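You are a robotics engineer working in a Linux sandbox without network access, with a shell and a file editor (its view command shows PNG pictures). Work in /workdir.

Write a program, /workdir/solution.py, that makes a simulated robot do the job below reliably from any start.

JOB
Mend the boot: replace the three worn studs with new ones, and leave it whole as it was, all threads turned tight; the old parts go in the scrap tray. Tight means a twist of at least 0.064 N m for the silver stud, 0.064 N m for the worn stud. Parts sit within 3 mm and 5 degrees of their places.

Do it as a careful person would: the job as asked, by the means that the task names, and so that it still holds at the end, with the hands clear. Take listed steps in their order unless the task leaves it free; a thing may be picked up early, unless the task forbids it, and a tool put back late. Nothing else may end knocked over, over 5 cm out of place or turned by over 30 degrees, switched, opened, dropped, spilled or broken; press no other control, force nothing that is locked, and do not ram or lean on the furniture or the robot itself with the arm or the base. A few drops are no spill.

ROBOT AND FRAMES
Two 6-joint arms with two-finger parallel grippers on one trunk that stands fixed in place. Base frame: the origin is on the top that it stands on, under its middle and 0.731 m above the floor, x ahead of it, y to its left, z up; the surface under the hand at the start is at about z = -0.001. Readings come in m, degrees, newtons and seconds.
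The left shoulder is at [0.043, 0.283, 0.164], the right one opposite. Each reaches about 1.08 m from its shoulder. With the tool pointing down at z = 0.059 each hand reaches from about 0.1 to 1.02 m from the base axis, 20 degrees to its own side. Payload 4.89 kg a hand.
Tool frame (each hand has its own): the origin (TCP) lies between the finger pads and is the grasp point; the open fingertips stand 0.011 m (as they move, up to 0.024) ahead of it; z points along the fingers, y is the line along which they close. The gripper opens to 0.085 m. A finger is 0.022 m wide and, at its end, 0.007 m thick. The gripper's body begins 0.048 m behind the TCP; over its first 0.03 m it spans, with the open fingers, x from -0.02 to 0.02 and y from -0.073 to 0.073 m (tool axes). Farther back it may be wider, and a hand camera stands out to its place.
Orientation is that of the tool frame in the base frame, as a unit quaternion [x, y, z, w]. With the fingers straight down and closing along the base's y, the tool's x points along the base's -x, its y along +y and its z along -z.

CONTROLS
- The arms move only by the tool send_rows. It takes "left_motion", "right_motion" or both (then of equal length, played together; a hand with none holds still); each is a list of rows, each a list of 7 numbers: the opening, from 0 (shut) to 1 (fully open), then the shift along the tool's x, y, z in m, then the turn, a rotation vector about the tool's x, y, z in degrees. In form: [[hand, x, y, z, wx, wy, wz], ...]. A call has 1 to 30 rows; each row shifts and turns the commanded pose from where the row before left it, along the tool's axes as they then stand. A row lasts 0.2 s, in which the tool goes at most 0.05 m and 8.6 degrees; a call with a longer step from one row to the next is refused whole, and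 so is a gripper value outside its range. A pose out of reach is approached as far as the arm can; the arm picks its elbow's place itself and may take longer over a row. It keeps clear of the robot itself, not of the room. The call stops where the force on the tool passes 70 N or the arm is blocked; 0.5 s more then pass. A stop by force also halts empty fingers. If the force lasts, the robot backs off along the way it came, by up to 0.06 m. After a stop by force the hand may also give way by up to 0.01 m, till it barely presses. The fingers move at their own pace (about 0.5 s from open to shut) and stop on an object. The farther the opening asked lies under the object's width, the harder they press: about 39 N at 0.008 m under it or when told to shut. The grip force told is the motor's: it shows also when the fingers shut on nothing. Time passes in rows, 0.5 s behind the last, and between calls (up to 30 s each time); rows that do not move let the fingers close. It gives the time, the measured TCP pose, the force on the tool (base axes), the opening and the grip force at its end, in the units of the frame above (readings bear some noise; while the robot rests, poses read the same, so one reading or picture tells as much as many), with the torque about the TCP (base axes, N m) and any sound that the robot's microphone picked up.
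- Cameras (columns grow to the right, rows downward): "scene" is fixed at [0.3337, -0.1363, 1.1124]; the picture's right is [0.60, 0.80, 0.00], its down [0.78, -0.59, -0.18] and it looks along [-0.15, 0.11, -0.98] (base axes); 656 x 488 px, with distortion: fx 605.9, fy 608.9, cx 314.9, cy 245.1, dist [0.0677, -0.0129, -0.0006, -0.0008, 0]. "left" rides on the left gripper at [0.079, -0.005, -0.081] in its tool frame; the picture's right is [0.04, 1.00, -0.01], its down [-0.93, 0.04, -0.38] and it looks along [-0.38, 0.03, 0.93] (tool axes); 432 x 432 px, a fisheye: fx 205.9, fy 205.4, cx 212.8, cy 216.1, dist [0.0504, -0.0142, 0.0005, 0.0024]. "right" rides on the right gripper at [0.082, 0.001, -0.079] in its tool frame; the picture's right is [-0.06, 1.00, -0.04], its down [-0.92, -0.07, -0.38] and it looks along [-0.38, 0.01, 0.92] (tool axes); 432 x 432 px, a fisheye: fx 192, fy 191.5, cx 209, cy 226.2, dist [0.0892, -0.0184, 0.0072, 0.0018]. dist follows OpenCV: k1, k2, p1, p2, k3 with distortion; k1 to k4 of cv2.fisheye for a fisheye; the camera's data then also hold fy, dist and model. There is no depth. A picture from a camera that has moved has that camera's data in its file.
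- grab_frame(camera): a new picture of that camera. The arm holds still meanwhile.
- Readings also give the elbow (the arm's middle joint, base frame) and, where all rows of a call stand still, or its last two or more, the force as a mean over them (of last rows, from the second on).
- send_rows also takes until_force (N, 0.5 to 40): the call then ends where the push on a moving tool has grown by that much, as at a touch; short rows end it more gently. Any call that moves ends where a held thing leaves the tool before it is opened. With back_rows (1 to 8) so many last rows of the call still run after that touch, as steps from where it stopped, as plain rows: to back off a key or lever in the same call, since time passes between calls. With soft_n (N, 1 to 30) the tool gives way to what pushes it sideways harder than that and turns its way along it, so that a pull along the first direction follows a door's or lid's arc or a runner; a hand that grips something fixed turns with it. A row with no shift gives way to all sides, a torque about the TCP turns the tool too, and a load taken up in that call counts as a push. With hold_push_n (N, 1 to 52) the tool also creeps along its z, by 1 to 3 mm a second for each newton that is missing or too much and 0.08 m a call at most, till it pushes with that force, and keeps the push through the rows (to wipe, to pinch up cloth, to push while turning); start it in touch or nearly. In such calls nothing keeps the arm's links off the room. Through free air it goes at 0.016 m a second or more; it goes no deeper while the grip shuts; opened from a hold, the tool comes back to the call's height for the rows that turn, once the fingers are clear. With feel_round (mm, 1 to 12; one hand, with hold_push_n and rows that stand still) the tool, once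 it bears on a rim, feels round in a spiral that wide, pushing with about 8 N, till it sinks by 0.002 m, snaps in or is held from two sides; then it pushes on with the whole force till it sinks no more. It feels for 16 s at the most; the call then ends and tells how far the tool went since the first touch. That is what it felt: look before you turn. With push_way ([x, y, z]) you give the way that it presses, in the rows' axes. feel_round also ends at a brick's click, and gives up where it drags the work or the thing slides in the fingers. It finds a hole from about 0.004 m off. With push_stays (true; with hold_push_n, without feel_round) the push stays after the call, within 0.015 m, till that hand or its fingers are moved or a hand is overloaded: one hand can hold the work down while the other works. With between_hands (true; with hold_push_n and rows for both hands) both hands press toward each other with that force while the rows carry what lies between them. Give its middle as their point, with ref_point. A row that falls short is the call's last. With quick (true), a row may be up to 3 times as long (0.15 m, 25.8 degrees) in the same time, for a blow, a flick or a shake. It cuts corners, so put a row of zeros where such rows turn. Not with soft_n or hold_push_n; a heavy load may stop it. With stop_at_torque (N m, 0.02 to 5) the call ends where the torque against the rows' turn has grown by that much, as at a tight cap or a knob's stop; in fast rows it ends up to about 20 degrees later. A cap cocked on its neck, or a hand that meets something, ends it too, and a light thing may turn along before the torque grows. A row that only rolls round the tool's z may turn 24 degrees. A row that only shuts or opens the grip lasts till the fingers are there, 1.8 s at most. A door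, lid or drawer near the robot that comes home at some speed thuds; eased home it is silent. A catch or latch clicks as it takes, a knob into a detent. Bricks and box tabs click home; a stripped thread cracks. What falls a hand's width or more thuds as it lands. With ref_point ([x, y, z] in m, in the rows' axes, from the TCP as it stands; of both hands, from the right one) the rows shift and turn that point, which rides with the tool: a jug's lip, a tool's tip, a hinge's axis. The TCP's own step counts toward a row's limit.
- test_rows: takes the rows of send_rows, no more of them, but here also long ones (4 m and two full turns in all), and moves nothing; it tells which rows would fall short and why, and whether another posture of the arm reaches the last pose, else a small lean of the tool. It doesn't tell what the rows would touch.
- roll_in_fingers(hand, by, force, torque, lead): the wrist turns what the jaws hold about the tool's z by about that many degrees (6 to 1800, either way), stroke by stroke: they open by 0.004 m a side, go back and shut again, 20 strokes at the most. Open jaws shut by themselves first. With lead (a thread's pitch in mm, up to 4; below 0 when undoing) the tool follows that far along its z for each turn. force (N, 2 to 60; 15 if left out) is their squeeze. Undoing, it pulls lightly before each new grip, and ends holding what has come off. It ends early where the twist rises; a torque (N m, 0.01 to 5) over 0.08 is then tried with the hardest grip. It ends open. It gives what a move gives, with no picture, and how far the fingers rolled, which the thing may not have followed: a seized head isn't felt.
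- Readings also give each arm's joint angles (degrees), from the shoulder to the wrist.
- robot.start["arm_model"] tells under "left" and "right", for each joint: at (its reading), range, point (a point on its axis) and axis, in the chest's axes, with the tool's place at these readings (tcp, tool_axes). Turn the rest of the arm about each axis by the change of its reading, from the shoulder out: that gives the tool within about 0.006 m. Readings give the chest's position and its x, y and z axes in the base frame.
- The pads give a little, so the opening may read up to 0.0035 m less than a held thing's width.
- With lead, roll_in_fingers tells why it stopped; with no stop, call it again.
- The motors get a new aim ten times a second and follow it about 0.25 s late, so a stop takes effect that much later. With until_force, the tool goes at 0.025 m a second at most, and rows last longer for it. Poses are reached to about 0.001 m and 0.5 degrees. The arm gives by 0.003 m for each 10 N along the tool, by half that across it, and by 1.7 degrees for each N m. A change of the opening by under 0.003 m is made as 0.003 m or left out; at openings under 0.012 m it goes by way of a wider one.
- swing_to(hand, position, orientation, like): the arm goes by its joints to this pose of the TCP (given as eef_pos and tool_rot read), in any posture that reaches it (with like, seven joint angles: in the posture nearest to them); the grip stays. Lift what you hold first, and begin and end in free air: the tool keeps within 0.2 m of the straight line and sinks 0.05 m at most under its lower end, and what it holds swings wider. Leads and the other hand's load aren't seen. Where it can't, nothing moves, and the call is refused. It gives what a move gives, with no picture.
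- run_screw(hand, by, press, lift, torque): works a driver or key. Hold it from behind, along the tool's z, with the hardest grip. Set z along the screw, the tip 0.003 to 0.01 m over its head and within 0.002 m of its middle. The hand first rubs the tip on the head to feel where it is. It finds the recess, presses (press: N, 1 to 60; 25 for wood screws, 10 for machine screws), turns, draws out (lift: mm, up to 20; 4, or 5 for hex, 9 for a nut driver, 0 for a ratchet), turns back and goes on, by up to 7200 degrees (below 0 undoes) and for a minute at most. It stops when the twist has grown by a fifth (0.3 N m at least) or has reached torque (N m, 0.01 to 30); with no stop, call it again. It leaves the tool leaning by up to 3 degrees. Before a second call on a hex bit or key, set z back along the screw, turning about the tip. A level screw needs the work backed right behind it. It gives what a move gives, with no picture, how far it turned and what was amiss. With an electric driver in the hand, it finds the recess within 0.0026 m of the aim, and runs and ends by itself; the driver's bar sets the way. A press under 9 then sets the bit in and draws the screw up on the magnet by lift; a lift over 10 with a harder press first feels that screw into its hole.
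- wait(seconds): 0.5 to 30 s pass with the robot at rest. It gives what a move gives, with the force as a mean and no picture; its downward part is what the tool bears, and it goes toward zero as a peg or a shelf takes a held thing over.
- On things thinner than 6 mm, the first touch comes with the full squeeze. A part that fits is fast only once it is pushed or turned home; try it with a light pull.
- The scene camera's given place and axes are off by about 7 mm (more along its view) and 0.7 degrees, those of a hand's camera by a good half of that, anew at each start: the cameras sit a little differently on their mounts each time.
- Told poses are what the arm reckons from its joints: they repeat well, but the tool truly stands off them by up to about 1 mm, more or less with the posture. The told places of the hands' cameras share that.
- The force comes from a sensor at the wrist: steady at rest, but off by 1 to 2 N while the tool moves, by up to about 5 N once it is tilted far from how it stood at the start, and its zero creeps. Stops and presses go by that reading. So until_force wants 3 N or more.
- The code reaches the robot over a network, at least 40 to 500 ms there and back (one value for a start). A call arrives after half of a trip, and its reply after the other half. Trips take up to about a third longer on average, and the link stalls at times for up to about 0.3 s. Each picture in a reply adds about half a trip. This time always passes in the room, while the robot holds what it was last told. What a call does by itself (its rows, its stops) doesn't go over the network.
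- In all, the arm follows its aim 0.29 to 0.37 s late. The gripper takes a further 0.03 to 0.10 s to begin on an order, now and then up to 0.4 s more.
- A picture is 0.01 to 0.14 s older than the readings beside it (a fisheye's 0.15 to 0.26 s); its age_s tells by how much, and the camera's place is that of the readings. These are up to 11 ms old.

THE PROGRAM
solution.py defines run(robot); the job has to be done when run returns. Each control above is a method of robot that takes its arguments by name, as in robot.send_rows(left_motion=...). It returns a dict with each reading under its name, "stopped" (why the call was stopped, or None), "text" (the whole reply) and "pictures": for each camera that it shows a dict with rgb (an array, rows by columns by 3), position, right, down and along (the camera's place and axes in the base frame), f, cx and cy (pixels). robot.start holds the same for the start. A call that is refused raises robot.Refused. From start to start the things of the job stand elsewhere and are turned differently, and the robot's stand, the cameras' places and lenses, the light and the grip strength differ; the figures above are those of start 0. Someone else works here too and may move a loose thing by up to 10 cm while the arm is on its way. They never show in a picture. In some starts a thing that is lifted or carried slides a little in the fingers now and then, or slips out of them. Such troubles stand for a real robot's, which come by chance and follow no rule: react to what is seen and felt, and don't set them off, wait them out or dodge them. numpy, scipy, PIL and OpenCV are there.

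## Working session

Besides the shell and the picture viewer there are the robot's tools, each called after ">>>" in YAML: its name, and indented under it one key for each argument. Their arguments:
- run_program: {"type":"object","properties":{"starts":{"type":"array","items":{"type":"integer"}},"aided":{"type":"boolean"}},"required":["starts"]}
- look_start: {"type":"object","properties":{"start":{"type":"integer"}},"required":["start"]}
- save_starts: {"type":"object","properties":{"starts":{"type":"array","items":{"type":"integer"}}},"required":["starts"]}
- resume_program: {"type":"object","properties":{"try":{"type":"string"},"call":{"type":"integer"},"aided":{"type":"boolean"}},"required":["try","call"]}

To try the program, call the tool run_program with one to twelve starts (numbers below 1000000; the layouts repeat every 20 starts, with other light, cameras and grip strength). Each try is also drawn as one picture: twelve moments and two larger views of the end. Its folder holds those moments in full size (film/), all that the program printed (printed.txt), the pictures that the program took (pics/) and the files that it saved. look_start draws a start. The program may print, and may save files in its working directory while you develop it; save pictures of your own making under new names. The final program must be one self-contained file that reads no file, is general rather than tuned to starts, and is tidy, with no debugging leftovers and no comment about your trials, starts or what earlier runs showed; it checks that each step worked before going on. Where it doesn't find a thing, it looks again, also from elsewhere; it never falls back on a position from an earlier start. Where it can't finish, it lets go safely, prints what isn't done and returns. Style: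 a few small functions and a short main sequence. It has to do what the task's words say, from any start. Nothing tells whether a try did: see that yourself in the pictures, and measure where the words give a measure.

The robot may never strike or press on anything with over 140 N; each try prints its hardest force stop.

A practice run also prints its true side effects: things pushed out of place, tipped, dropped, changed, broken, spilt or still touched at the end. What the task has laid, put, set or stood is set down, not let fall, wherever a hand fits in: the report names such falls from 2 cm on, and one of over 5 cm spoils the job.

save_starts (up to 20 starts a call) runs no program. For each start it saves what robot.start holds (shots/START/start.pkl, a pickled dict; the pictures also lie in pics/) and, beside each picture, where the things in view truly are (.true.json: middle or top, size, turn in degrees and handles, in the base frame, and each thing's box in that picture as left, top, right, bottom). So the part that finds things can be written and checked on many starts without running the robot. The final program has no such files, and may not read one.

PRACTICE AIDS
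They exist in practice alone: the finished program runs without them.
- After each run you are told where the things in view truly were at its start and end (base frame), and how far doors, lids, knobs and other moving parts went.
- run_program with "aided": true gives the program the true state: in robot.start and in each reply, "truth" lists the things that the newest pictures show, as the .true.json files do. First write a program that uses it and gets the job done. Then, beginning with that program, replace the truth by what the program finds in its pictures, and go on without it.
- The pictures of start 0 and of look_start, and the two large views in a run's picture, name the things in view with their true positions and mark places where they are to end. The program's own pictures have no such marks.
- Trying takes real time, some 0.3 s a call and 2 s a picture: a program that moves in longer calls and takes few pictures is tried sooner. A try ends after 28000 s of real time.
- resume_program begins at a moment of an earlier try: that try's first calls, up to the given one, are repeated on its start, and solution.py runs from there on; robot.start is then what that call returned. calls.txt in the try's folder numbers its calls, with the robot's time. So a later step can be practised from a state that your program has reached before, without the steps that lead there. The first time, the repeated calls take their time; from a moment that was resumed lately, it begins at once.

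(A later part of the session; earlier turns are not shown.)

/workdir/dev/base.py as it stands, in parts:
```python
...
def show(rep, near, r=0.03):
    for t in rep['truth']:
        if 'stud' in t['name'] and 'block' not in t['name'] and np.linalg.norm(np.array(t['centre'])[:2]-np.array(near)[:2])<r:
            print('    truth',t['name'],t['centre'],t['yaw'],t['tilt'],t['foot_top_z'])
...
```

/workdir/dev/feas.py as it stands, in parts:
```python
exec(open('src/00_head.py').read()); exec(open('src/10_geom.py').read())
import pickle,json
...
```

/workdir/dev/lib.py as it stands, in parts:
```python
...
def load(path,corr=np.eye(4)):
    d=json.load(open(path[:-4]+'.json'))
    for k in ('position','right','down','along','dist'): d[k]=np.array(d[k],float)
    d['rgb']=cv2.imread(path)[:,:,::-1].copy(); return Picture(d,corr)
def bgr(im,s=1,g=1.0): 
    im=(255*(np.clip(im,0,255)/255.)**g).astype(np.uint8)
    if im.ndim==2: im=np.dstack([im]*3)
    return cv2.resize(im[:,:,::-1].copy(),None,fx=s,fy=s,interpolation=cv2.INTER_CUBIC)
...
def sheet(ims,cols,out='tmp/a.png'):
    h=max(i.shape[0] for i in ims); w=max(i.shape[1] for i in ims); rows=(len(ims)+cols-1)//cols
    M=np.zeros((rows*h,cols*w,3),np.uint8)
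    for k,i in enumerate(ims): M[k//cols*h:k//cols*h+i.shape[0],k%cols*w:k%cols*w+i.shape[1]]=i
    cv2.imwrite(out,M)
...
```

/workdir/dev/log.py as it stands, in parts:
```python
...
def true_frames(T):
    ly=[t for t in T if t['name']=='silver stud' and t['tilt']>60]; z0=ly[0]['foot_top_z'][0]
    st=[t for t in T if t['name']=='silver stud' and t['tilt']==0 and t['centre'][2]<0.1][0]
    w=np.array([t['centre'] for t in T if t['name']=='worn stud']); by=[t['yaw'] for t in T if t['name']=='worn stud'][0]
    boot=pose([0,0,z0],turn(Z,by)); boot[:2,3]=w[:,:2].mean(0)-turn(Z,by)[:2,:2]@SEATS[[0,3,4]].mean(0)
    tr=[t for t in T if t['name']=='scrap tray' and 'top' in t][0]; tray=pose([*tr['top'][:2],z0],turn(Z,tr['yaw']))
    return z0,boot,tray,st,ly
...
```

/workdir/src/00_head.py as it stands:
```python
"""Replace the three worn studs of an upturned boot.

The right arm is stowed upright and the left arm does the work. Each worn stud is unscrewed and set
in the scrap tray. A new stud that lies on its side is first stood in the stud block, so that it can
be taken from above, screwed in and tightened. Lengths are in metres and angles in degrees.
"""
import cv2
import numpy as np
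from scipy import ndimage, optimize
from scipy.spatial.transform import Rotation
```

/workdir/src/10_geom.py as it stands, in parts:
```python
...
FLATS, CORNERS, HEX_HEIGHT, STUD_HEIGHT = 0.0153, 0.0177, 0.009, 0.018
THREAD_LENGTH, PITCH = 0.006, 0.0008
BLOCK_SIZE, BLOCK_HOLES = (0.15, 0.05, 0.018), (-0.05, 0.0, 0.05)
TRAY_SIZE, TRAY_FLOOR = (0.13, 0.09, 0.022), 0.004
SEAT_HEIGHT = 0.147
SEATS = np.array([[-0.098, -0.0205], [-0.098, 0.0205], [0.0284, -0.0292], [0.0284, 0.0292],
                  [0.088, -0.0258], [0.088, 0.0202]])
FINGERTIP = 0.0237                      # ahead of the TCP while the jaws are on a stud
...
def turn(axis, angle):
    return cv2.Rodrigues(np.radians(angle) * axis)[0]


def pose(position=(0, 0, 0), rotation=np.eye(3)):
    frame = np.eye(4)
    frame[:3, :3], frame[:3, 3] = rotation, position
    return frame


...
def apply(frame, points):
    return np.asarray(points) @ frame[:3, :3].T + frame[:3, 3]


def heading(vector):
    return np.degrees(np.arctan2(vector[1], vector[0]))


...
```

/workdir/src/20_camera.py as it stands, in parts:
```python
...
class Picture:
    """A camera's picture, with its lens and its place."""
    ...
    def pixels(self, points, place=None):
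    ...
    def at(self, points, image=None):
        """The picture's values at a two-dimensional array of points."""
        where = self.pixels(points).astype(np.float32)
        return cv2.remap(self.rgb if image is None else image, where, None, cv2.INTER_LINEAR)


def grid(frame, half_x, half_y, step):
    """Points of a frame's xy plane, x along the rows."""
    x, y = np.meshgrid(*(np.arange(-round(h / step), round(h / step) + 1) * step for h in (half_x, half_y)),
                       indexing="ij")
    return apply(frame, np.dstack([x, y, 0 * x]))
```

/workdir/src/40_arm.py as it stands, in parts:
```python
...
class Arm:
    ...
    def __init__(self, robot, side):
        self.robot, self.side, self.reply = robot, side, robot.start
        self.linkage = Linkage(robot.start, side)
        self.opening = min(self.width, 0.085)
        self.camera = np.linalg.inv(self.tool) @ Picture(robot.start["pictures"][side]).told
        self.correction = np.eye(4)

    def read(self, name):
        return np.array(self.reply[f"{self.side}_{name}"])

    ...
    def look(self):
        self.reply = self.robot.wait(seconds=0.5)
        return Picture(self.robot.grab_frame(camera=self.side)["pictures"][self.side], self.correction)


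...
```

>>> run_program:
  starts: [10,15,16,17,18,19]
  aided: true

```text
start 10: the program ran to its end; ended at 80 s after 55 calls; force stops 0; side effects: none; picture: runs/015_start10/film.png
truly, at the start (base frame, m): silver stud middle [0.085, -0.153, 0.005], turned -149.0 degrees; silver stud middle [0.203, 0.116, 0.151], turned -86.0 degrees; silver stud middle [0.163, -0.013, 0.151], turned -86.0 degrees; silver stud middle [0.141, -0.26, 0.021], turned 48.0 degrees; silver stud middle [0.084, -0.113, 0.005], turned 71.0 degrees; silver stud middle [0.216, -0.069, 0.151], turned -86.0 degrees; worn stud middle [0.162, 0.113, 0.151], turned -86.0 degrees; worn stud middle [0.221, -0.009, 0.151], turned -86.0 degrees; worn stud middle [0.17, -0.073, 0.151], turned -86.0 degrees; scrap tray top [0.272, -0.252, 0.001], turned -85.0 degrees; scrap tray middle [0.272, -0.252, 0.008], turned -85.0 degrees
truly, at the end (base frame, m): silver stud middle [0.085, -0.153, 0.005], turned -149.0 degrees; silver stud middle [0.203, 0.116, 0.151], turned -86.0 degrees; silver stud middle [0.163, -0.013, 0.151], turned -86.0 degrees; silver stud middle [0.141, -0.26, 0.021], turned 48.0 degrees; silver stud middle [0.084, -0.113, 0.005], turned 71.0 degrees; silver stud middle [0.216, -0.069, 0.151], turned -86.0 degrees; worn stud middle [0.162, 0.113, 0.151], turned -86.0 degrees; worn stud middle [0.221, -0.009, 0.151], turned -86.0 degrees; worn stud middle [0.17, -0.073, 0.151], turned -86.0 degrees; scrap tray top [0.272, -0.252, 0.001], turned -85.0 degrees; rugby boot middle [0.19, 0.017, 0.071], turned -86.0 degrees; stud block middle [0.141, -0.26, 0.006], turned -83.0 degrees; scrap tray middle [0.272, -0.252, 0.008], turned -85.0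 degrees

start 15: the program ran to its end; ended at 90 s after 55 calls; force stops 0; side effects: none; picture: runs/015_start15/film.png
truly, at the start (base frame, m): silver stud middle [0.043, -0.253, 0.007], turned 82.0 degrees; silver stud middle [0.255, 0.166, 0.152], turned -101.0 degrees; silver stud middle [0.184, 0.051, 0.152], turned -101.0 degrees; silver stud middle [0.164, -0.194, 0.023], turned -166.0 degrees; silver stud middle [0.088, -0.238, 0.007], turned -145.0 degrees; silver stud middle [0.221, -0.017, 0.152], turned -101.0 degrees; worn stud middle [0.215, 0.174, 0.152], turned -101.0 degrees; worn stud middle [0.241, 0.041, 0.152], turned -101.0 degrees; worn stud middle [0.176, -0.008, 0.152], turned -101.0 degrees; scrap tray top [0.296, -0.199, 0.003], turned -90.0 degrees; rugby boot middle [0.217, 0.074, 0.073], turned -101.0 degrees
truly, at the end (base frame, m): silver stud middle [0.043, -0.253, 0.007], turned 82.0 degrees; silver stud middle [0.255, 0.166, 0.152], turned -101.0 degrees; silver stud middle [0.184, 0.051, 0.152], turned -101.0 degrees; silver stud middle [0.164, -0.194, 0.023], turned -166.0 degrees; silver stud middle [0.088, -0.238, 0.007], turned -145.0 degrees; silver stud middle [0.221, -0.017, 0.152], turned -101.0 degrees; worn stud middle [0.215, 0.174, 0.152], turned -101.0 degrees; worn stud middle [0.241, 0.041, 0.152], turned -101.0 degrees; worn stud middle [0.176, -0.008, 0.152], turned -101.0 degrees; scrap tray top [0.296, -0.199, 0.003], turned -90.0 degrees; rugby boot middle [0.217, 0.074, 0.073], turned -101.0 degrees; stud block middle [0.164, -0.194, 0.008], turned -107.0 degrees; scrap tray middle [0.296, -0.199, 0.01], turned -90.0 degrees

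start 16: the program ran to its end; ended at 83 s after 56 calls; force stops 0; side effects: none; picture: runs/015_start16/film.png
truly, at the start (base frame, m): silver stud middle [0.401, -0.128, 0.004], turned -113.0 degrees; silver stud middle [0.321, 0.016, 0.15], turned -94.0 degrees; silver stud middle [0.263, -0.106, 0.15], turned -94.0 degrees; silver stud middle [0.252, -0.354, 0.021], turned 27.0 degrees; silver stud middle [0.174, -0.117, 0.004], turned 180.0 degrees; silver stud middle [0.308, -0.169, 0.15], turned -94.0 degrees; worn stud middle [0.28, 0.019, 0.15], turned -94.0 degrees; worn stud middle [0.321, -0.11, 0.15], turned -94.0 degrees; worn stud middle [0.262, -0.166, 0.15], turned -94.0 degrees; scrap tray top [0.386, -0.299, 0.001], turned -97.0 degrees; rugby boot middle [0.294, -0.08, 0.07], turned -94.0 degrees
truly, at the end (base frame, m): silver stud middle [0.401, -0.128, 0.004], turned -113.0 degrees; silver stud middle [0.321, 0.016, 0.15], turned -94.0 degrees; silver stud middle [0.263, -0.106, 0.15], turned -94.0 degrees; silver stud middle [0.252, -0.354, 0.021], turned 27.0 degrees; silver stud middle [0.174, -0.117, 0.004], turned 180.0 degrees; silver stud middle [0.308, -0.169, 0.15], turned -94.0 degrees; worn stud middle [0.28, 0.019, 0.15], turned -94.0 degrees; worn stud middle [0.321, -0.11, 0.15], turned -94.0 degrees; worn stud middle [0.262, -0.166, 0.15], turned -94.0 degrees; scrap tray top [0.386, -0.299, 0.001], turned -97.0 degrees; rugby boot middle [0.294, -0.08, 0.07], turned -94.0 degrees; stud block middle [0.252, -0.354, 0.006], turned -75.0 degrees; scrap tray middle [0.386, -0.299, 0.008], turned -97.0 degrees

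start 17: the program ran to its end; ended at 88 s after 55 calls; force stops 0; side effects: none; picture: runs/015_start17/film.png
truly, at the start (base frame, m): silver stud middle [0.184, -0.322, 0.002], turned 47.0 degrees; silver stud middle [0.345, 0.078, 0.148], turned -98.0 degrees; silver stud middle [0.279, -0.04, 0.148], turned -98.0 degrees; silver stud middle [0.271, -0.273, 0.019], turned -134.0 degrees; silver stud middle [0.183, -0.091, 0.002], turned -121.0 degrees; silver stud middle [0.32, -0.106, 0.148], turned -98.0 degrees; worn stud middle [0.305, 0.084, 0.148], turned -98.0 degrees; worn stud middle [0.337, -0.048, 0.148], turned -98.0 degrees; worn stud middle [0.274, -0.1, 0.148], turned -98.0 degrees; scrap tray top [0.374, -0.291, -0.001], turned -71.0 degrees; rugby boot middle [0.312, -0.016, 0.068], turned -98.0 degrees
truly, at the end (base frame, m): silver stud middle [0.184, -0.322, 0.002], turned 47.0 degrees; silver stud middle [0.345, 0.078, 0.148], turned -98.0 degrees; silver stud middle [0.279, -0.04, 0.148], turned -98.0 degrees; silver stud middle [0.271, -0.273, 0.019], turned -134.0 degrees; silver stud middle [0.183, -0.091, 0.002], turned -121.0 degrees; silver stud middle [0.32, -0.106, 0.148], turned -98.0 degrees; worn stud middle [0.305, 0.084, 0.148], turned -98.0 degrees; worn stud middle [0.337, -0.048, 0.148], turned -98.0 degrees; worn stud middle [0.274, -0.1, 0.148], turned -98.0 degrees; scrap tray top [0.374, -0.291, -0.001], turned -71.0 degrees; rugby boot middle [0.312, -0.016, 0.068], turned -98.0 degrees; stud block middle [0.271, -0.273, 0.004], turned -80.0 degrees; scrap tray middle [0.374, -0.291, 0.006], turned -71.0 degrees

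start 18: the program ran to its end; ended at 97 s after 55 calls; force stops 0; side effects: none; picture: runs/015_start18/film.png
truly, at the start (base frame, m): silver stud middle [0.204, -0.312, 0.0], turned 155.0 degrees; silver stud middle [0.308, 0.192, 0.145], turned -98.0 degrees; silver stud middle [0.241, 0.074, 0.145], turned -98.0 degrees; silver stud middle [0.186, -0.158, 0.016], turned -171.0 degrees; silver stud middle [0.133, 0.029, 0.0], turned 178.0 degrees; silver stud middle [0.281, 0.008, 0.145], turned -98.0 degrees; worn stud middle [0.268, 0.198, 0.145], turned -98.0 degrees; worn stud middle [0.299, 0.066, 0.145], turned -98.0 degrees; worn stud middle [0.236, 0.014, 0.145], turned -98.0 degrees; scrap tray top [0.326, -0.139, -0.004], turned -103.0 degrees
truly, at the end (base frame, m): silver stud middle [0.204, -0.312, 0.0], turned 155.0 degrees; silver stud middle [0.308, 0.192, 0.145], turned -98.0 degrees; silver stud middle [0.241, 0.074, 0.145], turned -98.0 degrees; silver stud middle [0.186, -0.158, 0.016], turned -171.0 degrees; silver stud middle [0.133, 0.029, 0.0], turned 178.0 degrees; silver stud middle [0.281, 0.008, 0.145], turned -98.0 degrees; worn stud middle [0.268, 0.198, 0.145], turned -98.0 degrees; worn stud middle [0.299, 0.066, 0.145], turned -98.0 degrees; worn stud middle [0.236, 0.014, 0.145], turned -98.0 degrees; scrap tray top [0.326, -0.139, -0.004], turned -103.0 degrees; rugby boot middle [0.274, 0.098, 0.066], turned -98.0 degrees; stud block middle [0.186, -0.158, 0.001], turned -61.0 degrees; scrap tray middle [0.326, -0.139, 0.003], turned -103.0 degrees

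start 19: the program ran to its end; ended at 78 s after 55 calls; force stops 0; side effects: none; picture: runs/015_start19/film.png
truly, at the start (base frame, m): silver stud middle [0.247, -0.3, 0.004], turned -16.0 degrees; silver stud middle [0.291, 0.173, 0.149], turned -87.0 degrees; silver stud middle [0.248, 0.044, 0.149], turned -87.0 degrees; silver stud middle [0.268, -0.191, 0.02], turned -34.0 degrees; silver stud middle [0.144, -0.201, 0.004], turned 144.0 degrees; silver stud middle [0.301, -0.013, 0.149], turned -87.0 degrees; worn stud middle [0.25, 0.17, 0.149], turned -87.0 degrees; worn stud middle [0.306, 0.047, 0.149], turned -87.0 degrees; worn stud middle [0.255, -0.016, 0.149], turned -87.0 degrees; scrap tray top [0.369, -0.156, 0.0], turned -64.0 degrees; rugby boot middle [0.276, 0.074, 0.07], turned -87.0 degrees
truly, at the end (base frame, m): silver stud middle [0.247, -0.3, 0.004], turned -16.0 degrees; silver stud middle [0.248, 0.044, 0.149], turned -87.0 degrees; silver stud middle [0.268, -0.191, 0.02], turned -34.0 degrees; silver stud middle [0.144, -0.201, 0.004], turned 144.0 degrees; silver stud middle [0.301, -0.013, 0.149], turned -87.0 degrees; worn stud middle [0.306, 0.047, 0.149], turned -87.0 degrees; worn stud middle [0.255, -0.016, 0.149], turned -87.0 degrees; scrap tray top [0.369, -0.156, 0.0], turned -64.0 degrees; rugby boot middle [0.276, 0.074, 0.07], turned -87.0 degrees; stud block middle [0.268, -0.191, 0.005], turned -76.0 degrees; scrap tray middle [0.369, -0.156, 0.007], turned -64.0 degrees
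```

```bash
cd /workdir && for s in 10 15 16 17 18 19; do mv runs/015_start$s/data.pkl data/$s.pkl; grep -h -e SETBACK -e '>>' -e '^cal' runs/015_start$s/log.txt; done; cat >> dev/lib.py <<'E'
def data(s): return pickle.load(open(f'/workdir/data/{s}.pkl','rb'))
def crop(p,P,h,s,g=1.0,norm=False):
    c=np.round(p.pixels(np.array(P))).astype(int); im=np.pad(p.rgb,((200,200),(200,200),(0,0)))[c[1]+200-h:c[1]+200+h,c[0]+200-h:c[0]+200+h]
    if norm: im=im*130/np.median(im)
    return bgr(im,s,g),c-h
def label(im,t): cv2.putText(im,str(t),(3,12),0,0.4,(0,255,255)); return im
E
cat > tmp/t.py <<'E'
exec(open('dev/lib.py').read())
ims=[]
for s in range(20):
    D=data(s); z0,boot,tray,st,ly=true_frames(D['start']['truth'])
    L=[x for x in D['pics'] if x[0]=='lying']
    for k in (0,3):
        p=Picture(L[k][1]); t=ly[k//2]
        im,o=crop(p,t['centre'],29,3,norm=True); ims.append(label(im,f"{s} {np.linalg.norm(p.told[:3,3]-t['centre']):.2f}"))
sheet(ims,8)
E
python3 tmp/t.py
```

```text
<string>:41: RuntimeWarning: divide by zero encountered in divide
<string>:41: RuntimeWarning: invalid value encountered in divide
<string>:9: RuntimeWarning: invalid value encountered in cast
```

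View /workdir/tmp/a.png

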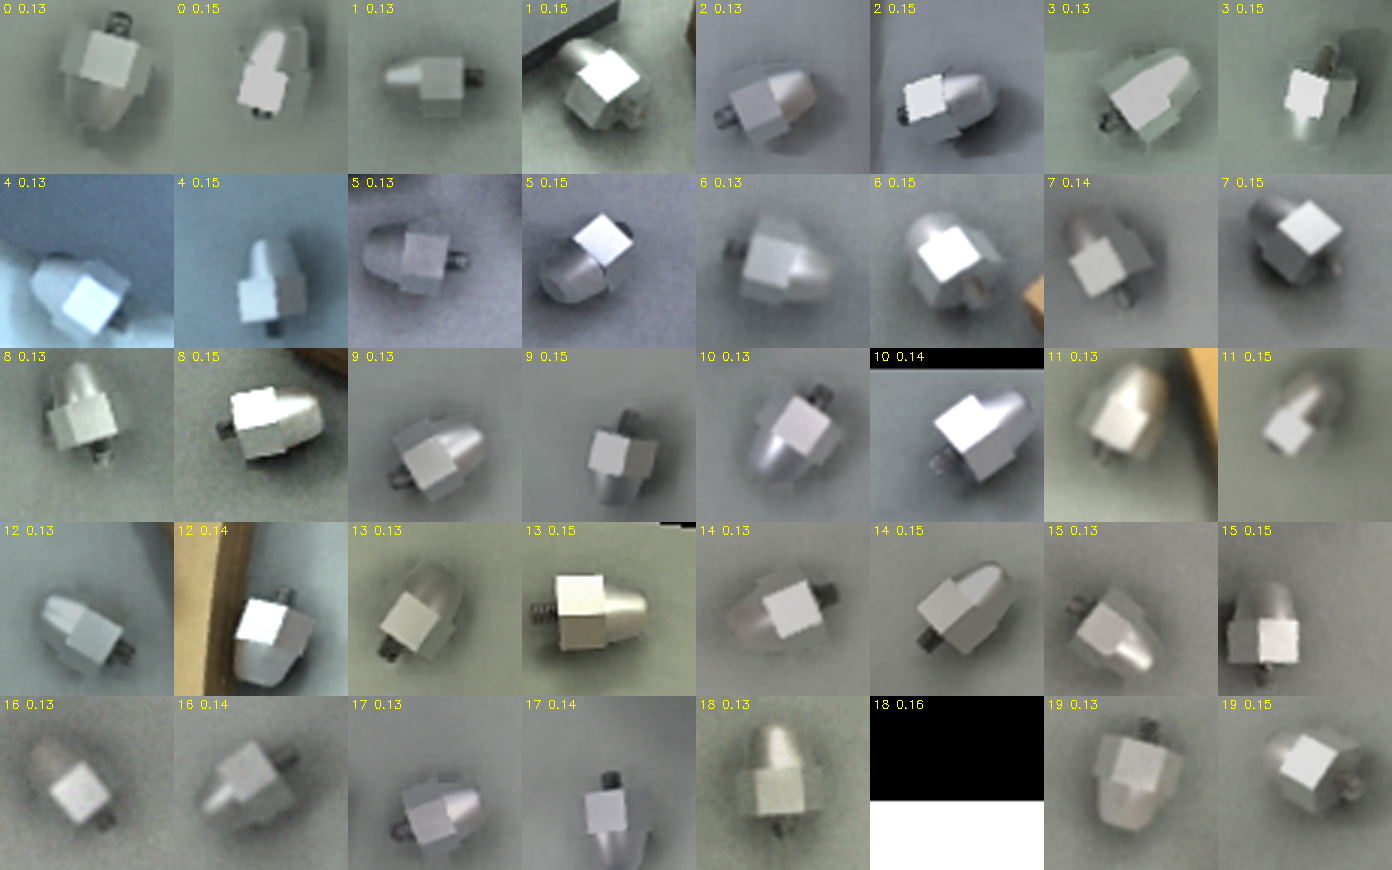

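```bash
cd /workdir && cat > tmp/t.py <<'E'
exec(open('dev/lib.py').read())
ims=[]
for s in (1,4,11,16):
    D=data(s); z0,boot,tray,st,ly=true_frames(D['start']['truth'])
    L=[x for x in D['pics'] if x[0]=='cal']
    for k in (0,5):
        p=Picture(L[k][1])
        im,o=crop(p,st['centre'],87,2); ims.append(label(im,f"{s}"))
    L=[x for x in D['pics'] if x[0]=='boot']
    p=Picture(L[0][1]); ims.append(crop(p,apply(boot,[0.06,0,0.147]),87,2)[0])
    p=Picture(L[1][1]); ims.append(crop(p,apply(boot,[-0.098,0,0.147]),43,4)[0])
sheet(ims,4)
E
python3 tmp/t.py
```

```text
(no output)
```

View /workdir/tmp/a.png

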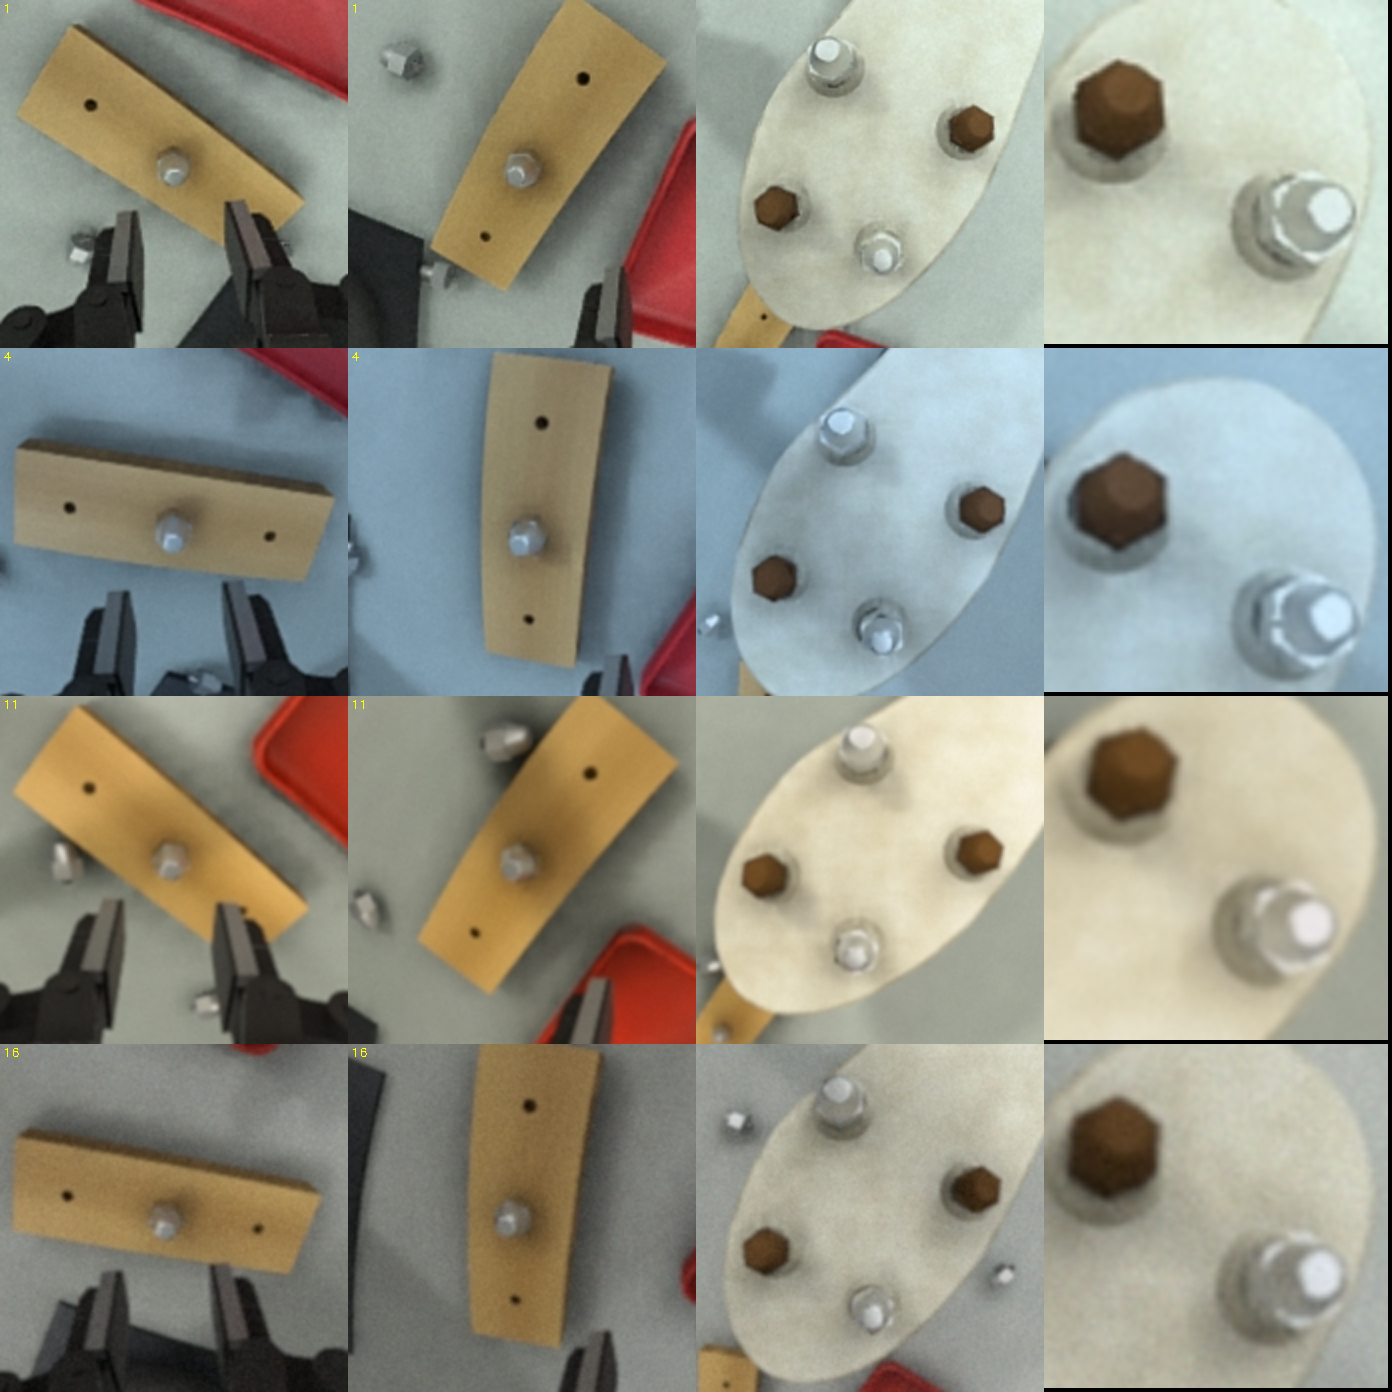

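```bash
cd /workdir && cat > tmp/t.py <<'E'
exec(open('dev/lib.py').read())
ims=[]
for s in range(20):
    D=data(s); z0,boot,tray,st,ly=true_frames(D['start']['truth'])
    L=[x for x in D['pics'] if x[0]=='over']
    p=Picture(L[0][1]); cam=np.linalg.inv(L[0][2])@p.told
    G=grid(pose([0.25,-0.1,z0+0.02]),0.25,0.4,0.002)
    o=p.at(G); med=np.median(o.reshape(-1,3),0)
    def ch(P): 
        v=np.log((p.at(np.array([P]))[0]+8)/(med+8)); return np.stack([v[:,0]-v[:,1],v[:,1]-v[:,2],v.mean(1)],1).mean(0).round(2)
    bl=[t for x in D['pics'] for t in x[3] if t['name']=='stud block'][0]; B=pose([*bl['centre'][:2],z0],turn(Z,bl['yaw']))
    yy,xx=np.mgrid[:p.rgb.shape[0],:p.rgb.shape[1]]; r=np.hypot(xx-p.data['cx'],yy-p.data['cy']); lit=(cv2.blur(p.rgb.mean(2),(3,3))>25)&(yy<200)
    print(s,'cam',cam[:3,3].round(3),'tilt %.0f'%np.degrees(np.arcsin(-cam[0,2])),'f %.0f'%p.data['f'],p.rgb.shape[0],'rad %.0f'%r[lit].max(),'tray',ch(apply(tray,[[0,0,0.004],[0.02,0,0.004]])),'block',ch(apply(B,[[0.03,0,0.018],[-0.03,0,0.018]])),'worn',ch(apply(boot,[[*SEATS[i],0.155] for i in (0,3,4)])),'sole',ch(apply(boot,[[0,0,0.14],[0.05,0,0.14]])))
    moved=[(t['name'],t['centre']) for t in D['pics'][-1][3] if 'centre' in t and t['name'] in ('silver stud','scrap tray') and min(np.linalg.norm(np.array(t['centre'])-u['centre']) for u in D['start']['truth'] if 'centre' in u)>0.003]
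    if moved: print('MOVED',moved)
E
python3 tmp/t.py
```

```text
0 cam [ 0.079 -0.005 -0.08 ] tilt 22 f 206 432 rad 243 tray [ 0.81 -0.11 -0.3 ] block [ 0.25  0.33 -0.13] worn [ 0.38  0.32 -1.08] sole [0.01 0.03 0.34]
MOVED [('scrap tray', [0.386, -0.136, 0.01])]
1 cam [ 0.078 -0.003 -0.079] tilt 30 f 181 432 rad 225 tray [ 0.94 -0.09 -0.47] block [ 0.23  0.43 -0.33] worn [ 0.29  0.37 -1.  ] sole [0.03 0.03 0.2 ]
MOVED [('scrap tray', [0.321, -0.255, 0.003])]
2 cam [ 0.078 -0.006 -0.079] tilt 26 f 181 432 rad 219 tray [ 0.85  0.1  -0.61] block [ 0.23  0.38 -0.25] worn [ 0.23  0.22 -0.52] sole [0.03 0.07 0.28]
MOVED [('scrap tray', [0.302, -0.155, 0.01])]
3 cam [ 0.077 -0.002 -0.078] tilt 27 f 195 432 rad 224 tray [ 0.76  0.05 -0.25] block [ 0.24  0.38 -0.06] worn [ 0.39  0.42 -1.06] sole [0.04 0.04 0.36]
MOVED [('scrap tray', [0.345, -0.199, 0.007])]
4 cam [ 0.083  0.003 -0.078] tilt 22 f 198 432 rad 232 tray [ 1.29 -0.17 -0.61] block [ 0.26  0.32 -0.09] worn [ 0.23  0.17 -0.64] sole [0.05 0.05 0.26]
MOVED [('scrap tray', [0.398, -0.283, 0.005])]
5 cam [ 0.076 -0.001 -0.08 ] tilt 30 f 180 432 rad 222 tray [ 0.75 -0.08 -0.33] block [ 0.28  0.38 -0.41] worn [ 0.39  0.32 -0.85] sole [0.03 0.06 0.24]
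6 cam [ 0.075 -0.004 -0.078] tilt 22 f 198 432 rad 240 tray [ 0.69 -0.05 -0.3 ] block [ 0.23  0.34 -0.16] worn [ 0.37  0.4  -1.1 ] sole [0.03 0.05 0.42]
7 cam [ 0.087 -0.003 -0.083] tilt 21 f 180 432 rad 219 tray [ 0.65  0.07 -0.38] block [ 0.25  0.41 -0.32] worn [ 0.4   0.34 -1.26] sole [0.02 0.04 0.3 ]
8 cam [ 0.08  -0.006 -0.078] tilt 22 f 194 432 rad 230 tray [ 0.9   0.03 -0.32] block [ 0.28  0.41 -0.12] worn [ 0.19  0.23 -0.34] sole [0.03 0.06 0.43]
9 cam [ 0.082  0.001 -0.08 ] tilt 27 f 193 432 rad 226 tray [ 0.82  0.12 -0.42] block [ 0.21  0.36 -0.07] worn [ 0.26  0.31 -0.67] sole [ 0.02 -0.01  0.3 ]
10 cam [ 0.085 -0.    -0.083] tilt 28 f 192 432 rad 242 tray [ 0.87  0.19 -0.44] block [ 0.25  0.42 -0.08] worn [ 0.36  0.44 -1.09] sole [0.05 0.03 0.34]
11 cam [ 0.075 -0.004 -0.08 ] tilt 24 f 191 432 rad 230 tray [ 0.89  0.19 -0.43] block [ 0.27  0.52 -0.27] worn [ 0.18  0.2  -0.49] sole [0.04 0.03 0.36]
12 cam [ 0.074 -0.001 -0.077] tilt 30 f 194 432 rad 227 tray [ 0.68 -0.03 -0.41] block [ 0.2   0.34 -0.21] worn [ 0.36  0.33 -1.07] sole [0.05 0.02 0.3 ]
MOVED [('scrap tray', [0.331, -0.2, 0.005])]
13 cam [ 0.077 -0.004 -0.079] tilt 30 f 182 432 rad 225 tray [ 0.67 -0.12 -0.4 ] block [ 0.28  0.24 -0.4 ] worn [ 0.39  0.35 -1.03] sole [ 0.04 -0.01  0.22]
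MOVED [('scrap tray', [0.314, -0.206, 0.005])]
14 cam [ 0.081 -0.006 -0.081] tilt 29 f 196 432 rad 231 tray [ 0.64  0.07 -0.29] block [ 0.27  0.35 -0.21] worn [ 0.31  0.52 -1.01] sole [-0.   -0.04  0.24]
15 cam [ 0.077 -0.005 -0.077] tilt 26 f 195 432 rad 247 tray [ 0.87 -0.13 -0.36] block [ 0.28  0.36 -0.02] worn [ 0.03  0.01 -0.75] sole [0.03 0.05 0.4 ]
MOVED [('scrap tray', [0.296, -0.199, 0.01])]
16 cam [ 0.085  0.005 -0.081] tilt 27 f 187 432 rad 238 tray [ 1.03  0.02 -0.74] block [ 0.23  0.45 -0.28] worn [ 0.14  0.21 -1.  ] sole [0.02 0.06 0.25]
MOVED [('scrap tray', [0.386, -0.299, 0.008])]
17 cam [ 0.077  0.    -0.08 ] tilt 26 f 177 432 rad 223 tray [ 0.85  0.12 -0.37] block [0.26 0.28 0.01] worn [ 0.3   0.28 -1.03] sole [0.05 0.01 0.36]
MOVED [('scrap tray', [0.374, -0.291, 0.006])]
18 cam [ 0.078 -0.    -0.081] tilt 26 f 200 432 rad 234 tray [ 0.76  0.18 -0.4 ] block [ 0.28  0.4  -0.26] worn [ 0.37  0.71 -1.22] sole [0.01 0.02 0.22]
MOVED [('scrap tray', [0.326, -0.139, 0.003])]
19 cam [ 0.079  0.001 -0.082] tilt 28 f 195 432 rad 236 tray [ 0.71  0.02 -0.23] block [ 0.26  0.39 -0.04] worn [ 0.38  0.43 -0.94] sole [0.01 0.01 0.33]
MOVED [('scrap tray', [0.369, -0.156, 0.007])]
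```

```bash
cd /workdir && cat > src/20_camera.py <<'E'
# ---------------------------------------------------------------- seeing

class Picture:
    """A picture of the hand's fisheye camera, with its colours taken against the mostly grey scene."""

    def __init__(self, data, tool, correction=np.eye(4)):
        self.data, self.tool = data, tool
        axes = Rotation.from_matrix(np.column_stack([data["right"], data["down"], data["along"]]))
        self.told = pose(data["position"], axes.as_matrix())
        self.place = self.told @ correction
        logs = np.log(np.asarray(data["rgb"], np.float32) + 8)
        logs -= np.median(logs[self.in_view(np.dstack(np.indices(logs.shape[:2])[::-1]))], axis=0)
        red, green, blue = cv2.split(logs)
        self.light, self.warm, self.yellow = (red + green + blue) / 3, red - blue, green - blue

    def pixels(self, points):
        x, y, z = np.moveaxis((points - self.place[:3, 3]) @ self.place[:3, :3], -1, 0)
        radius = np.hypot(x, y) + 1e-12
        angle = np.arctan2(radius, z)
        scale = angle * np.polyval([*self.data["dist"][3::-1], 1], angle ** 2) / radius
        return np.stack([self.data["f"] * x * scale + self.data["cx"],
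                         self.data["fy"] * y * scale + self.data["cy"]], -1)

    def in_view(self, pixels, margin=3):
        """Whether pixels lie in the part of the picture that the hand leaves free."""
        u, v = np.moveaxis(pixels, -1, 0)
        fingers = self.pixels(apply(self.tool, [0.016, 0, FINGERTIP]))[1]
        return ((np.hypot(u - self.data["cx"], v - self.data["cy"]) < 1.1 * self.data["f"] - margin)
                & (np.minimum(u, v) > margin) & (u < len(self.data["rgb"][0]) - margin) & (v < fingers - margin))

    def at(self, image, points):
        """An image's values at a two-dimensional array of points."""
        return cv2.remap(image, self.pixels(points).astype(np.float32), None, cv2.INTER_LINEAR)


def grid(centre, reach, step):
    """A level square of points."""
    line = np.arange(-round(reach / step), round(reach / step) + 1) * step
    return centre + line[:, None, None] * X + line[None, :, None] * Y


E
cat > src/30_see.py <<'E'
def disc(radius, inner=-1.0):
    distance = np.linalg.norm(grid(0, radius, 1), axis=2)
    return (distance <= radius) & (distance > inner)


def table_map(picture, height, step=0.002):
    """Points of the work space at a height, and which of them are in the picture."""
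    points = grid(np.array([0.25, 0, height]), 0.48, step)
    points = points[np.abs(points[:, 0, 0] - 0.25) < 0.32]
    return points, picture.in_view(picture.pixels(points))


def peaks(score, points, least, apart):
    """(score, point) of the local maxima, the highest first."""
    found = (score == ndimage.maximum_filter(score, apart)) & (score > least)
    return sorted(zip(score[found], points[found]), key=lambda pair: -pair[0])


def find_box(picture, table, size, wooden):
    """The frame of the wooden block or of the red tray, and whether all of it was seen."""
    points, seen = table_map(picture, table + 0.6 * size[2])
    warm, yellow = (cv2.blur(picture.at(image, points), (3, 3)) for image in (picture.warm, picture.yellow))
    mask = ndimage.binary_opening(seen & (warm > 0.3) & ((yellow > 0.33 * warm) == wooden), disc(2.5))
    labels, count = ndimage.label(mask)
    areas = np.bincount(labels.ravel())[1:] * 0.002 ** 2
    if not count or areas.max() < 0.15 * size[0] * size[1]:
        return None, False
    middle, sides, angle = cv2.minAreaRect(points[labels == areas.argmax() + 1][:, :2].astype(np.float32))
    excess = np.sort(sides)[::-1] - size[:2]
    frame = pose([*middle, table], turn(Z, (angle + 90 * (sides[0] < sides[1])) % 180))
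    return frame, -0.008 < excess.min() and excess.max() < 0.02


def find_boot(picture, table):
    """The boot's frame and the seats of its worn studs: three dark spots on the pale sole."""
    points, seen = table_map(picture, table + SEAT_HEIGHT + HEX_HEIGHT / 2)
    light, warm = (cv2.blur(picture.at(image, points), (4, 4)) for image in (picture.light, picture.warm))
    around = ndimage.percentile_filter(light, 15, footprint=disc(8.5, 7.5))
    spots = [p[0] + 1j * p[1] for _, p in peaks((around - light) * seen * (warm > 0.25), points, 0.6, 11)[:6]]
    seats, fits = SEATS @ [1, 1j], []
    for chosen in map(np.array, itertools.combinations(spots, 3)):
        for worn in map(list, itertools.permutations(range(len(seats)), 3)):
            bearing = np.angle(np.vdot(seats[worn] - seats[worn].mean(), chosen))
            placed = (seats - seats[worn].mean()) * np.exp(1j * bearing) + chosen.mean()
            if np.abs(placed[worn] - chosen).max() < 0.008:
                origin = placed[0] - seats[0] * np.exp(1j * bearing)
                boot = pose([origin.real, origin.imag, table], turn(Z, np.degrees(bearing)))
                sole = apply(boot, np.linspace([[-0.12, 0, SOLE_HEIGHT]], [[0.12, 0, SOLE_HEIGHT]], 40))
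                fits.append((np.percentile(picture.at(picture.light, sole), 20), boot, sorted(worn)))
    return max(fits, key=lambda fit: fit[0])[1:] if fits else (None, None)


def find_spot(picture, image, point, radius, reach):
    """A round patch near a point where the image is lower than around it.

    Returns its middle, its depth and, were it a hexagon, the heading of a corner.
    """
    points = grid(point, reach + 2 * radius, radius / 10)
    patch = picture.at(image, points)
    inner = cv2.filter2D(patch, -1, disc(7) / disc(7).sum())
    outer = ndimage.percentile_filter(patch, 30, footprint=disc(15.2, 14.8))
    score = np.where(np.linalg.norm(points - point, axis=2) <= reach, outer - inner, -np.inf)
    best = np.unravel_index(score.argmax(), score.shape)
    middle, depth = points[best], max(score[best], 1e-6)
    share = np.clip(2 - 3 * (patch - inner[best]) / depth, 0, 1) + 1e-9
    for _ in range(4):
        weight = share * (np.linalg.norm(points - middle, axis=2) < 1.5 * radius)
        middle = np.tensordot(weight, points, 2) / weight.sum()
    sixfold = (weight * np.exp(6j * np.angle((points - middle) @ [1, 1j, 0]))).sum()
    return middle, depth, np.degrees(np.angle(sixfold)) / 6


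def on_its_side(x, y, height, yaw):
    """The frame of a stud that lies on a flat, from the middle of its hexagon and its tip's heading."""
    return pose([x, y, height], turn(Z, yaw) @ np.column_stack([Y, Z, X])) @ pose(-HEX_HEIGHT / 2 * Z)


def stud_edges():
    """Points on the edges of a lying stud as seen from above, their outward normals, and whether the
    inside is brighter (1), darker (-1) or either (0)."""
    a, b, h = CORNERS / 4, FLATS / 2, HEX_HEIGHT
    lines = [((-a, b, 0), (a, b, 0), -Z, 1), ((-a, b, h), (a, b, h), Z, 0),
             ((-0.002, 0, -THREAD_LENGTH), (0.002, 0, -THREAD_LENGTH), -Z, -1),
             ((-0.003, 0.002, STUD_HEIGHT), (0.003, 0.002, STUD_HEIGHT), Z, 0)]
    for s in (-1, 1):
        lines += [((s * a, b, 0), (s * a, b, h), s * X, 1), ((2 * s * a, 0, 0), (2 * s * a, 0, h), s * X, 0),
                  ((s * a, b, 0), (2 * s * a, 0, 0), -Z, 0),
                  ((s * 0.0025, 0, 0), (s * 0.0025, 0, -THREAD_LENGTH), s * X, -1),
                  ((s * 0.0072, 0, h), (s * 0.0045, 0, STUD_HEIGHT), s * X, 0)]
    points = np.vstack([np.linspace(start, end, 8)[1:-1] for start, end, _, _ in lines])
    return points, np.repeat([line[2] for line in lines], 6, axis=0), np.repeat([line[3] for line in lines], 6)


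def fit_lying(picture, point, reach=0.005):
    """The frame of a new stud that lies near a point, and how well its edges show."""
    points, normals, signs = stud_edges()

    def score(places, yaw):
        frame = on_its_side(0, 0, 0, yaw)
        inside, outside = (picture.at(picture.light, places[:, None] + apply(frame, points + side * normals))
                           for side in (-0.0006, 0.0006))
        step = np.tanh((inside - outside) / 0.15)
        return np.where(signs, signs * step, 0.7 * np.abs(step)).mean(axis=1)

    best = (0, point, 0)
    for span, step, yaws in ((reach, 0.0008, np.arange(0, 360, 8)), (0.0009, 0.0001, np.arange(-8, 9))):
        places, yaws = grid(best[1], span, step).reshape(-1, 3), best[2] + yaws
        scores = np.array([score(places, yaw) for yaw in yaws])
        i, j = np.unravel_index(scores.argmax(), scores.shape)
        best = scores[i, j], places[j], yaws[i]
    return on_its_side(*best[1], best[2]), best[0]


E
python3 - <<'E'
s=open('src/00_head.py').read().replace("import cv2","import itertools\n\nimport cv2"); open('src/00_head.py','w').write(s)
s=open('src/10_geom.py').read().replace("SEAT_HEIGHT = 0.147","SOLE_HEIGHT, SEAT_HEIGHT = 0.140, 0.147"); open('src/10_geom.py','w').write(s)
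s=open('src/40_arm.py').read().replace('Picture(robot.start["pictures"][side])','Picture(robot.start["pictures"][side], self.tool)').replace('["pictures"][self.side], self.correction)','["pictures"][self.side], self.tool, self.correction)'); open('src/40_arm.py','w').write(s)
s=open('dev/lib.py').read().replace("return Picture(d,corr)","return pic(d,None,corr)")
s+='''
Picture.rgb=property(lambda s:np.asarray(s.data['rgb'],np.float32))
def pic(d,tool=None,corr=np.eye(4)):
    if tool is None:
        told=pose(d['position'],np.column_stack([d['right'],d['down'],d['along']]))
        tool=told@np.linalg.inv(pose([0.08,0,-0.08],np.array([[0,1,0],[-.906,0,-.423],[-.423,0,.906]]).T))
    return Picture(d,tool,corr)
def true_block(D,z0):
    bl=[t for x in D['pics'] for t in x[3] if t['name']=='stud block'][0]; return pose([*bl['centre'][:2],z0],turn(Z,bl['yaw']))
'''
open('dev/lib.py','w').write(s)
E
cat > tmp/t.py <<'E'
exec(open('dev/lib.py').read()); import time
def err(F,T,per=180): return '  none      ' if F is None else '%4.0f%4.0f%4.0f'%(*((F-T)[:2,3]*1000),(heading(F[:3,0])-heading(T[:3,0])+per/2)%per-per/2)
for s in range(20):
    D=data(s); z0,boot,tray,st,ly=true_frames(D['start']['truth']); B=true_block(D,z0)
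    L=[x for x in D['pics'] if x[0]=='over']; out=f'{s:2}'
    t=time.time()
    for k in (0,1):
        p=pic(L[k][1],L[k][2])
        b,w=find_box(p,-0.005,BLOCK_SIZE,True); out+=' B'+err(b,B)+' '+'-+'[int(w)]
        b,w=find_box(p,-0.005,TRAY_SIZE,False); out+=' T'+err(b,tray)+' '+'-+'[int(w)]
        if k==0:
            b,w=find_boot(p,-0.005); out+=' boot'+err(b,boot,360)+f' {w} |'
    print(out,'%.1f'%(time.time()-t))
E
python3 tmp/t.py
```

```text
 0 B  -4   1  -1 + T   1   2  -0 + boot  -2   5   0 [0, 3, 4] | B  -4   3  -1 + T -42  -4  29 - 0.2
 1 B  -2  -2   0 + T  -3  -1   1 + boot  -4 -10  -0 [0, 3, 4] | B  -2  -1   0 + T -16   0  -2 - 0.2
 2 B   3  -8   0 + T   5  -8   0 + boot   5  -9  -0 [0, 3, 4] | B   3  -6   0 + T -14  -5  -3 - 0.2
 3 B   2   1  -1 + T   3   2   1 + boot   4   2  -0 [0, 3, 4] | B   2   2  -0 + T  none       - 0.1
 4 B   8  -4   0 + T  none       - boot  none       None | B   9   2   0 + T   5   2   3 + 0.1
 5 B  -2  -6  -0 + T  -1  -7   1 + boot  19-189  21 [0, 3, 5] | B  -2  -5  -0 + T -22  -5  -1 - 0.1
 6 B  -1  -0   0 + T   1  -1  -0 + boot   1   1   0 [0, 3, 4] | B  -0  -1   0 + T -28  24 -37 - 0.1
 7 B  -1  -5   1 + T   4  -4   0 + boot  none       None | B   0  -3   0 + T -23  -8 -15 - 0.2
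 8 B  -7  -1   0 + T  -7  -1   0 + boot  none       None | B  -6  -0   0 + T -22  -1  -7 - 0.1
 9 B   4  -3   0 + T   4  -2   1 + boot   0  -8  -0 [0, 3, 4] | B   5  -2   1 + T -12  -0   2 - 0.1
10 B  -3   1  -1 + T  -3   1  -0 + boot  none       None | B  -2   2  -1 + T -26  -0   1 - 0.1
11 B  -6  -3   0 + T  -6  -4   0 + boot  -4 -10   0 [0, 3, 4] | B  -4  -3   0 + T -14  -4   4 - 0.1
12 B   5   1   1 + T   3   0  -0 + boot  none       None | B   6  -1   0 + T -34  12  -8 - 0.1
13 B   1  -8   0 + T   1  -8  -0 + boot  -1  -9   1 [0, 3, 4] | B   2  -6   1 + T -23  -6  20 - 0.2
14 B   0  -2  -0 + T  -1  -2  -1 + boot  -1 -10   0 [0, 3, 4] | B   1  -1  -0 + T -33  -3  31 - 0.2
15 B   3  -6   0 + T   3  -7   0 + boot  none       None | B   1  -7   0 + T -29   8 -29 - 0.1
16 B  -0  -9  -1 + T -39 -20   3 - boot  none       None | B   2  -3  -1 + T -33 -24  32 - 0.1
17 B   6   1  -0 + T   5   2  -1 + boot   3  -5   0 [0, 3, 4] | B   7  -0   0 + T -21   2 -25 - 0.2
18 B  -3   1   0 + T  -2  -0  -0 + boot  -0  -3  -0 [0, 3, 4] | B  -1   0   0 + T -22  14 -18 - 0.2
19 B  -3  -1  -0 + T  -1  -3  -0 + boot  -0  -3  -1 [0, 3, 4] | B  -2   0  -0 + T -24  -1 -25 - 0.2
```

```bash
cd /workdir && cat > tmp/t.py <<'E'
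exec(open('dev/lib.py').read()); import time
ims=[]
for s in (4,5,7,8,10,12,15,16):
    D=data(s); L=[x for x in D['pics'] if x[0]=='over']; p=pic(L[0][1],L[0][2])
    m=p.in_view(np.dstack(np.indices(p.light.shape)[::-1]))
    ims.append(label(bgr((p.rgb*(0.6+0.4*m[...,None]))[:300],0.8),s))
sheet(ims,4)
E
python3 tmp/t.py
```

```text
(no output)
```

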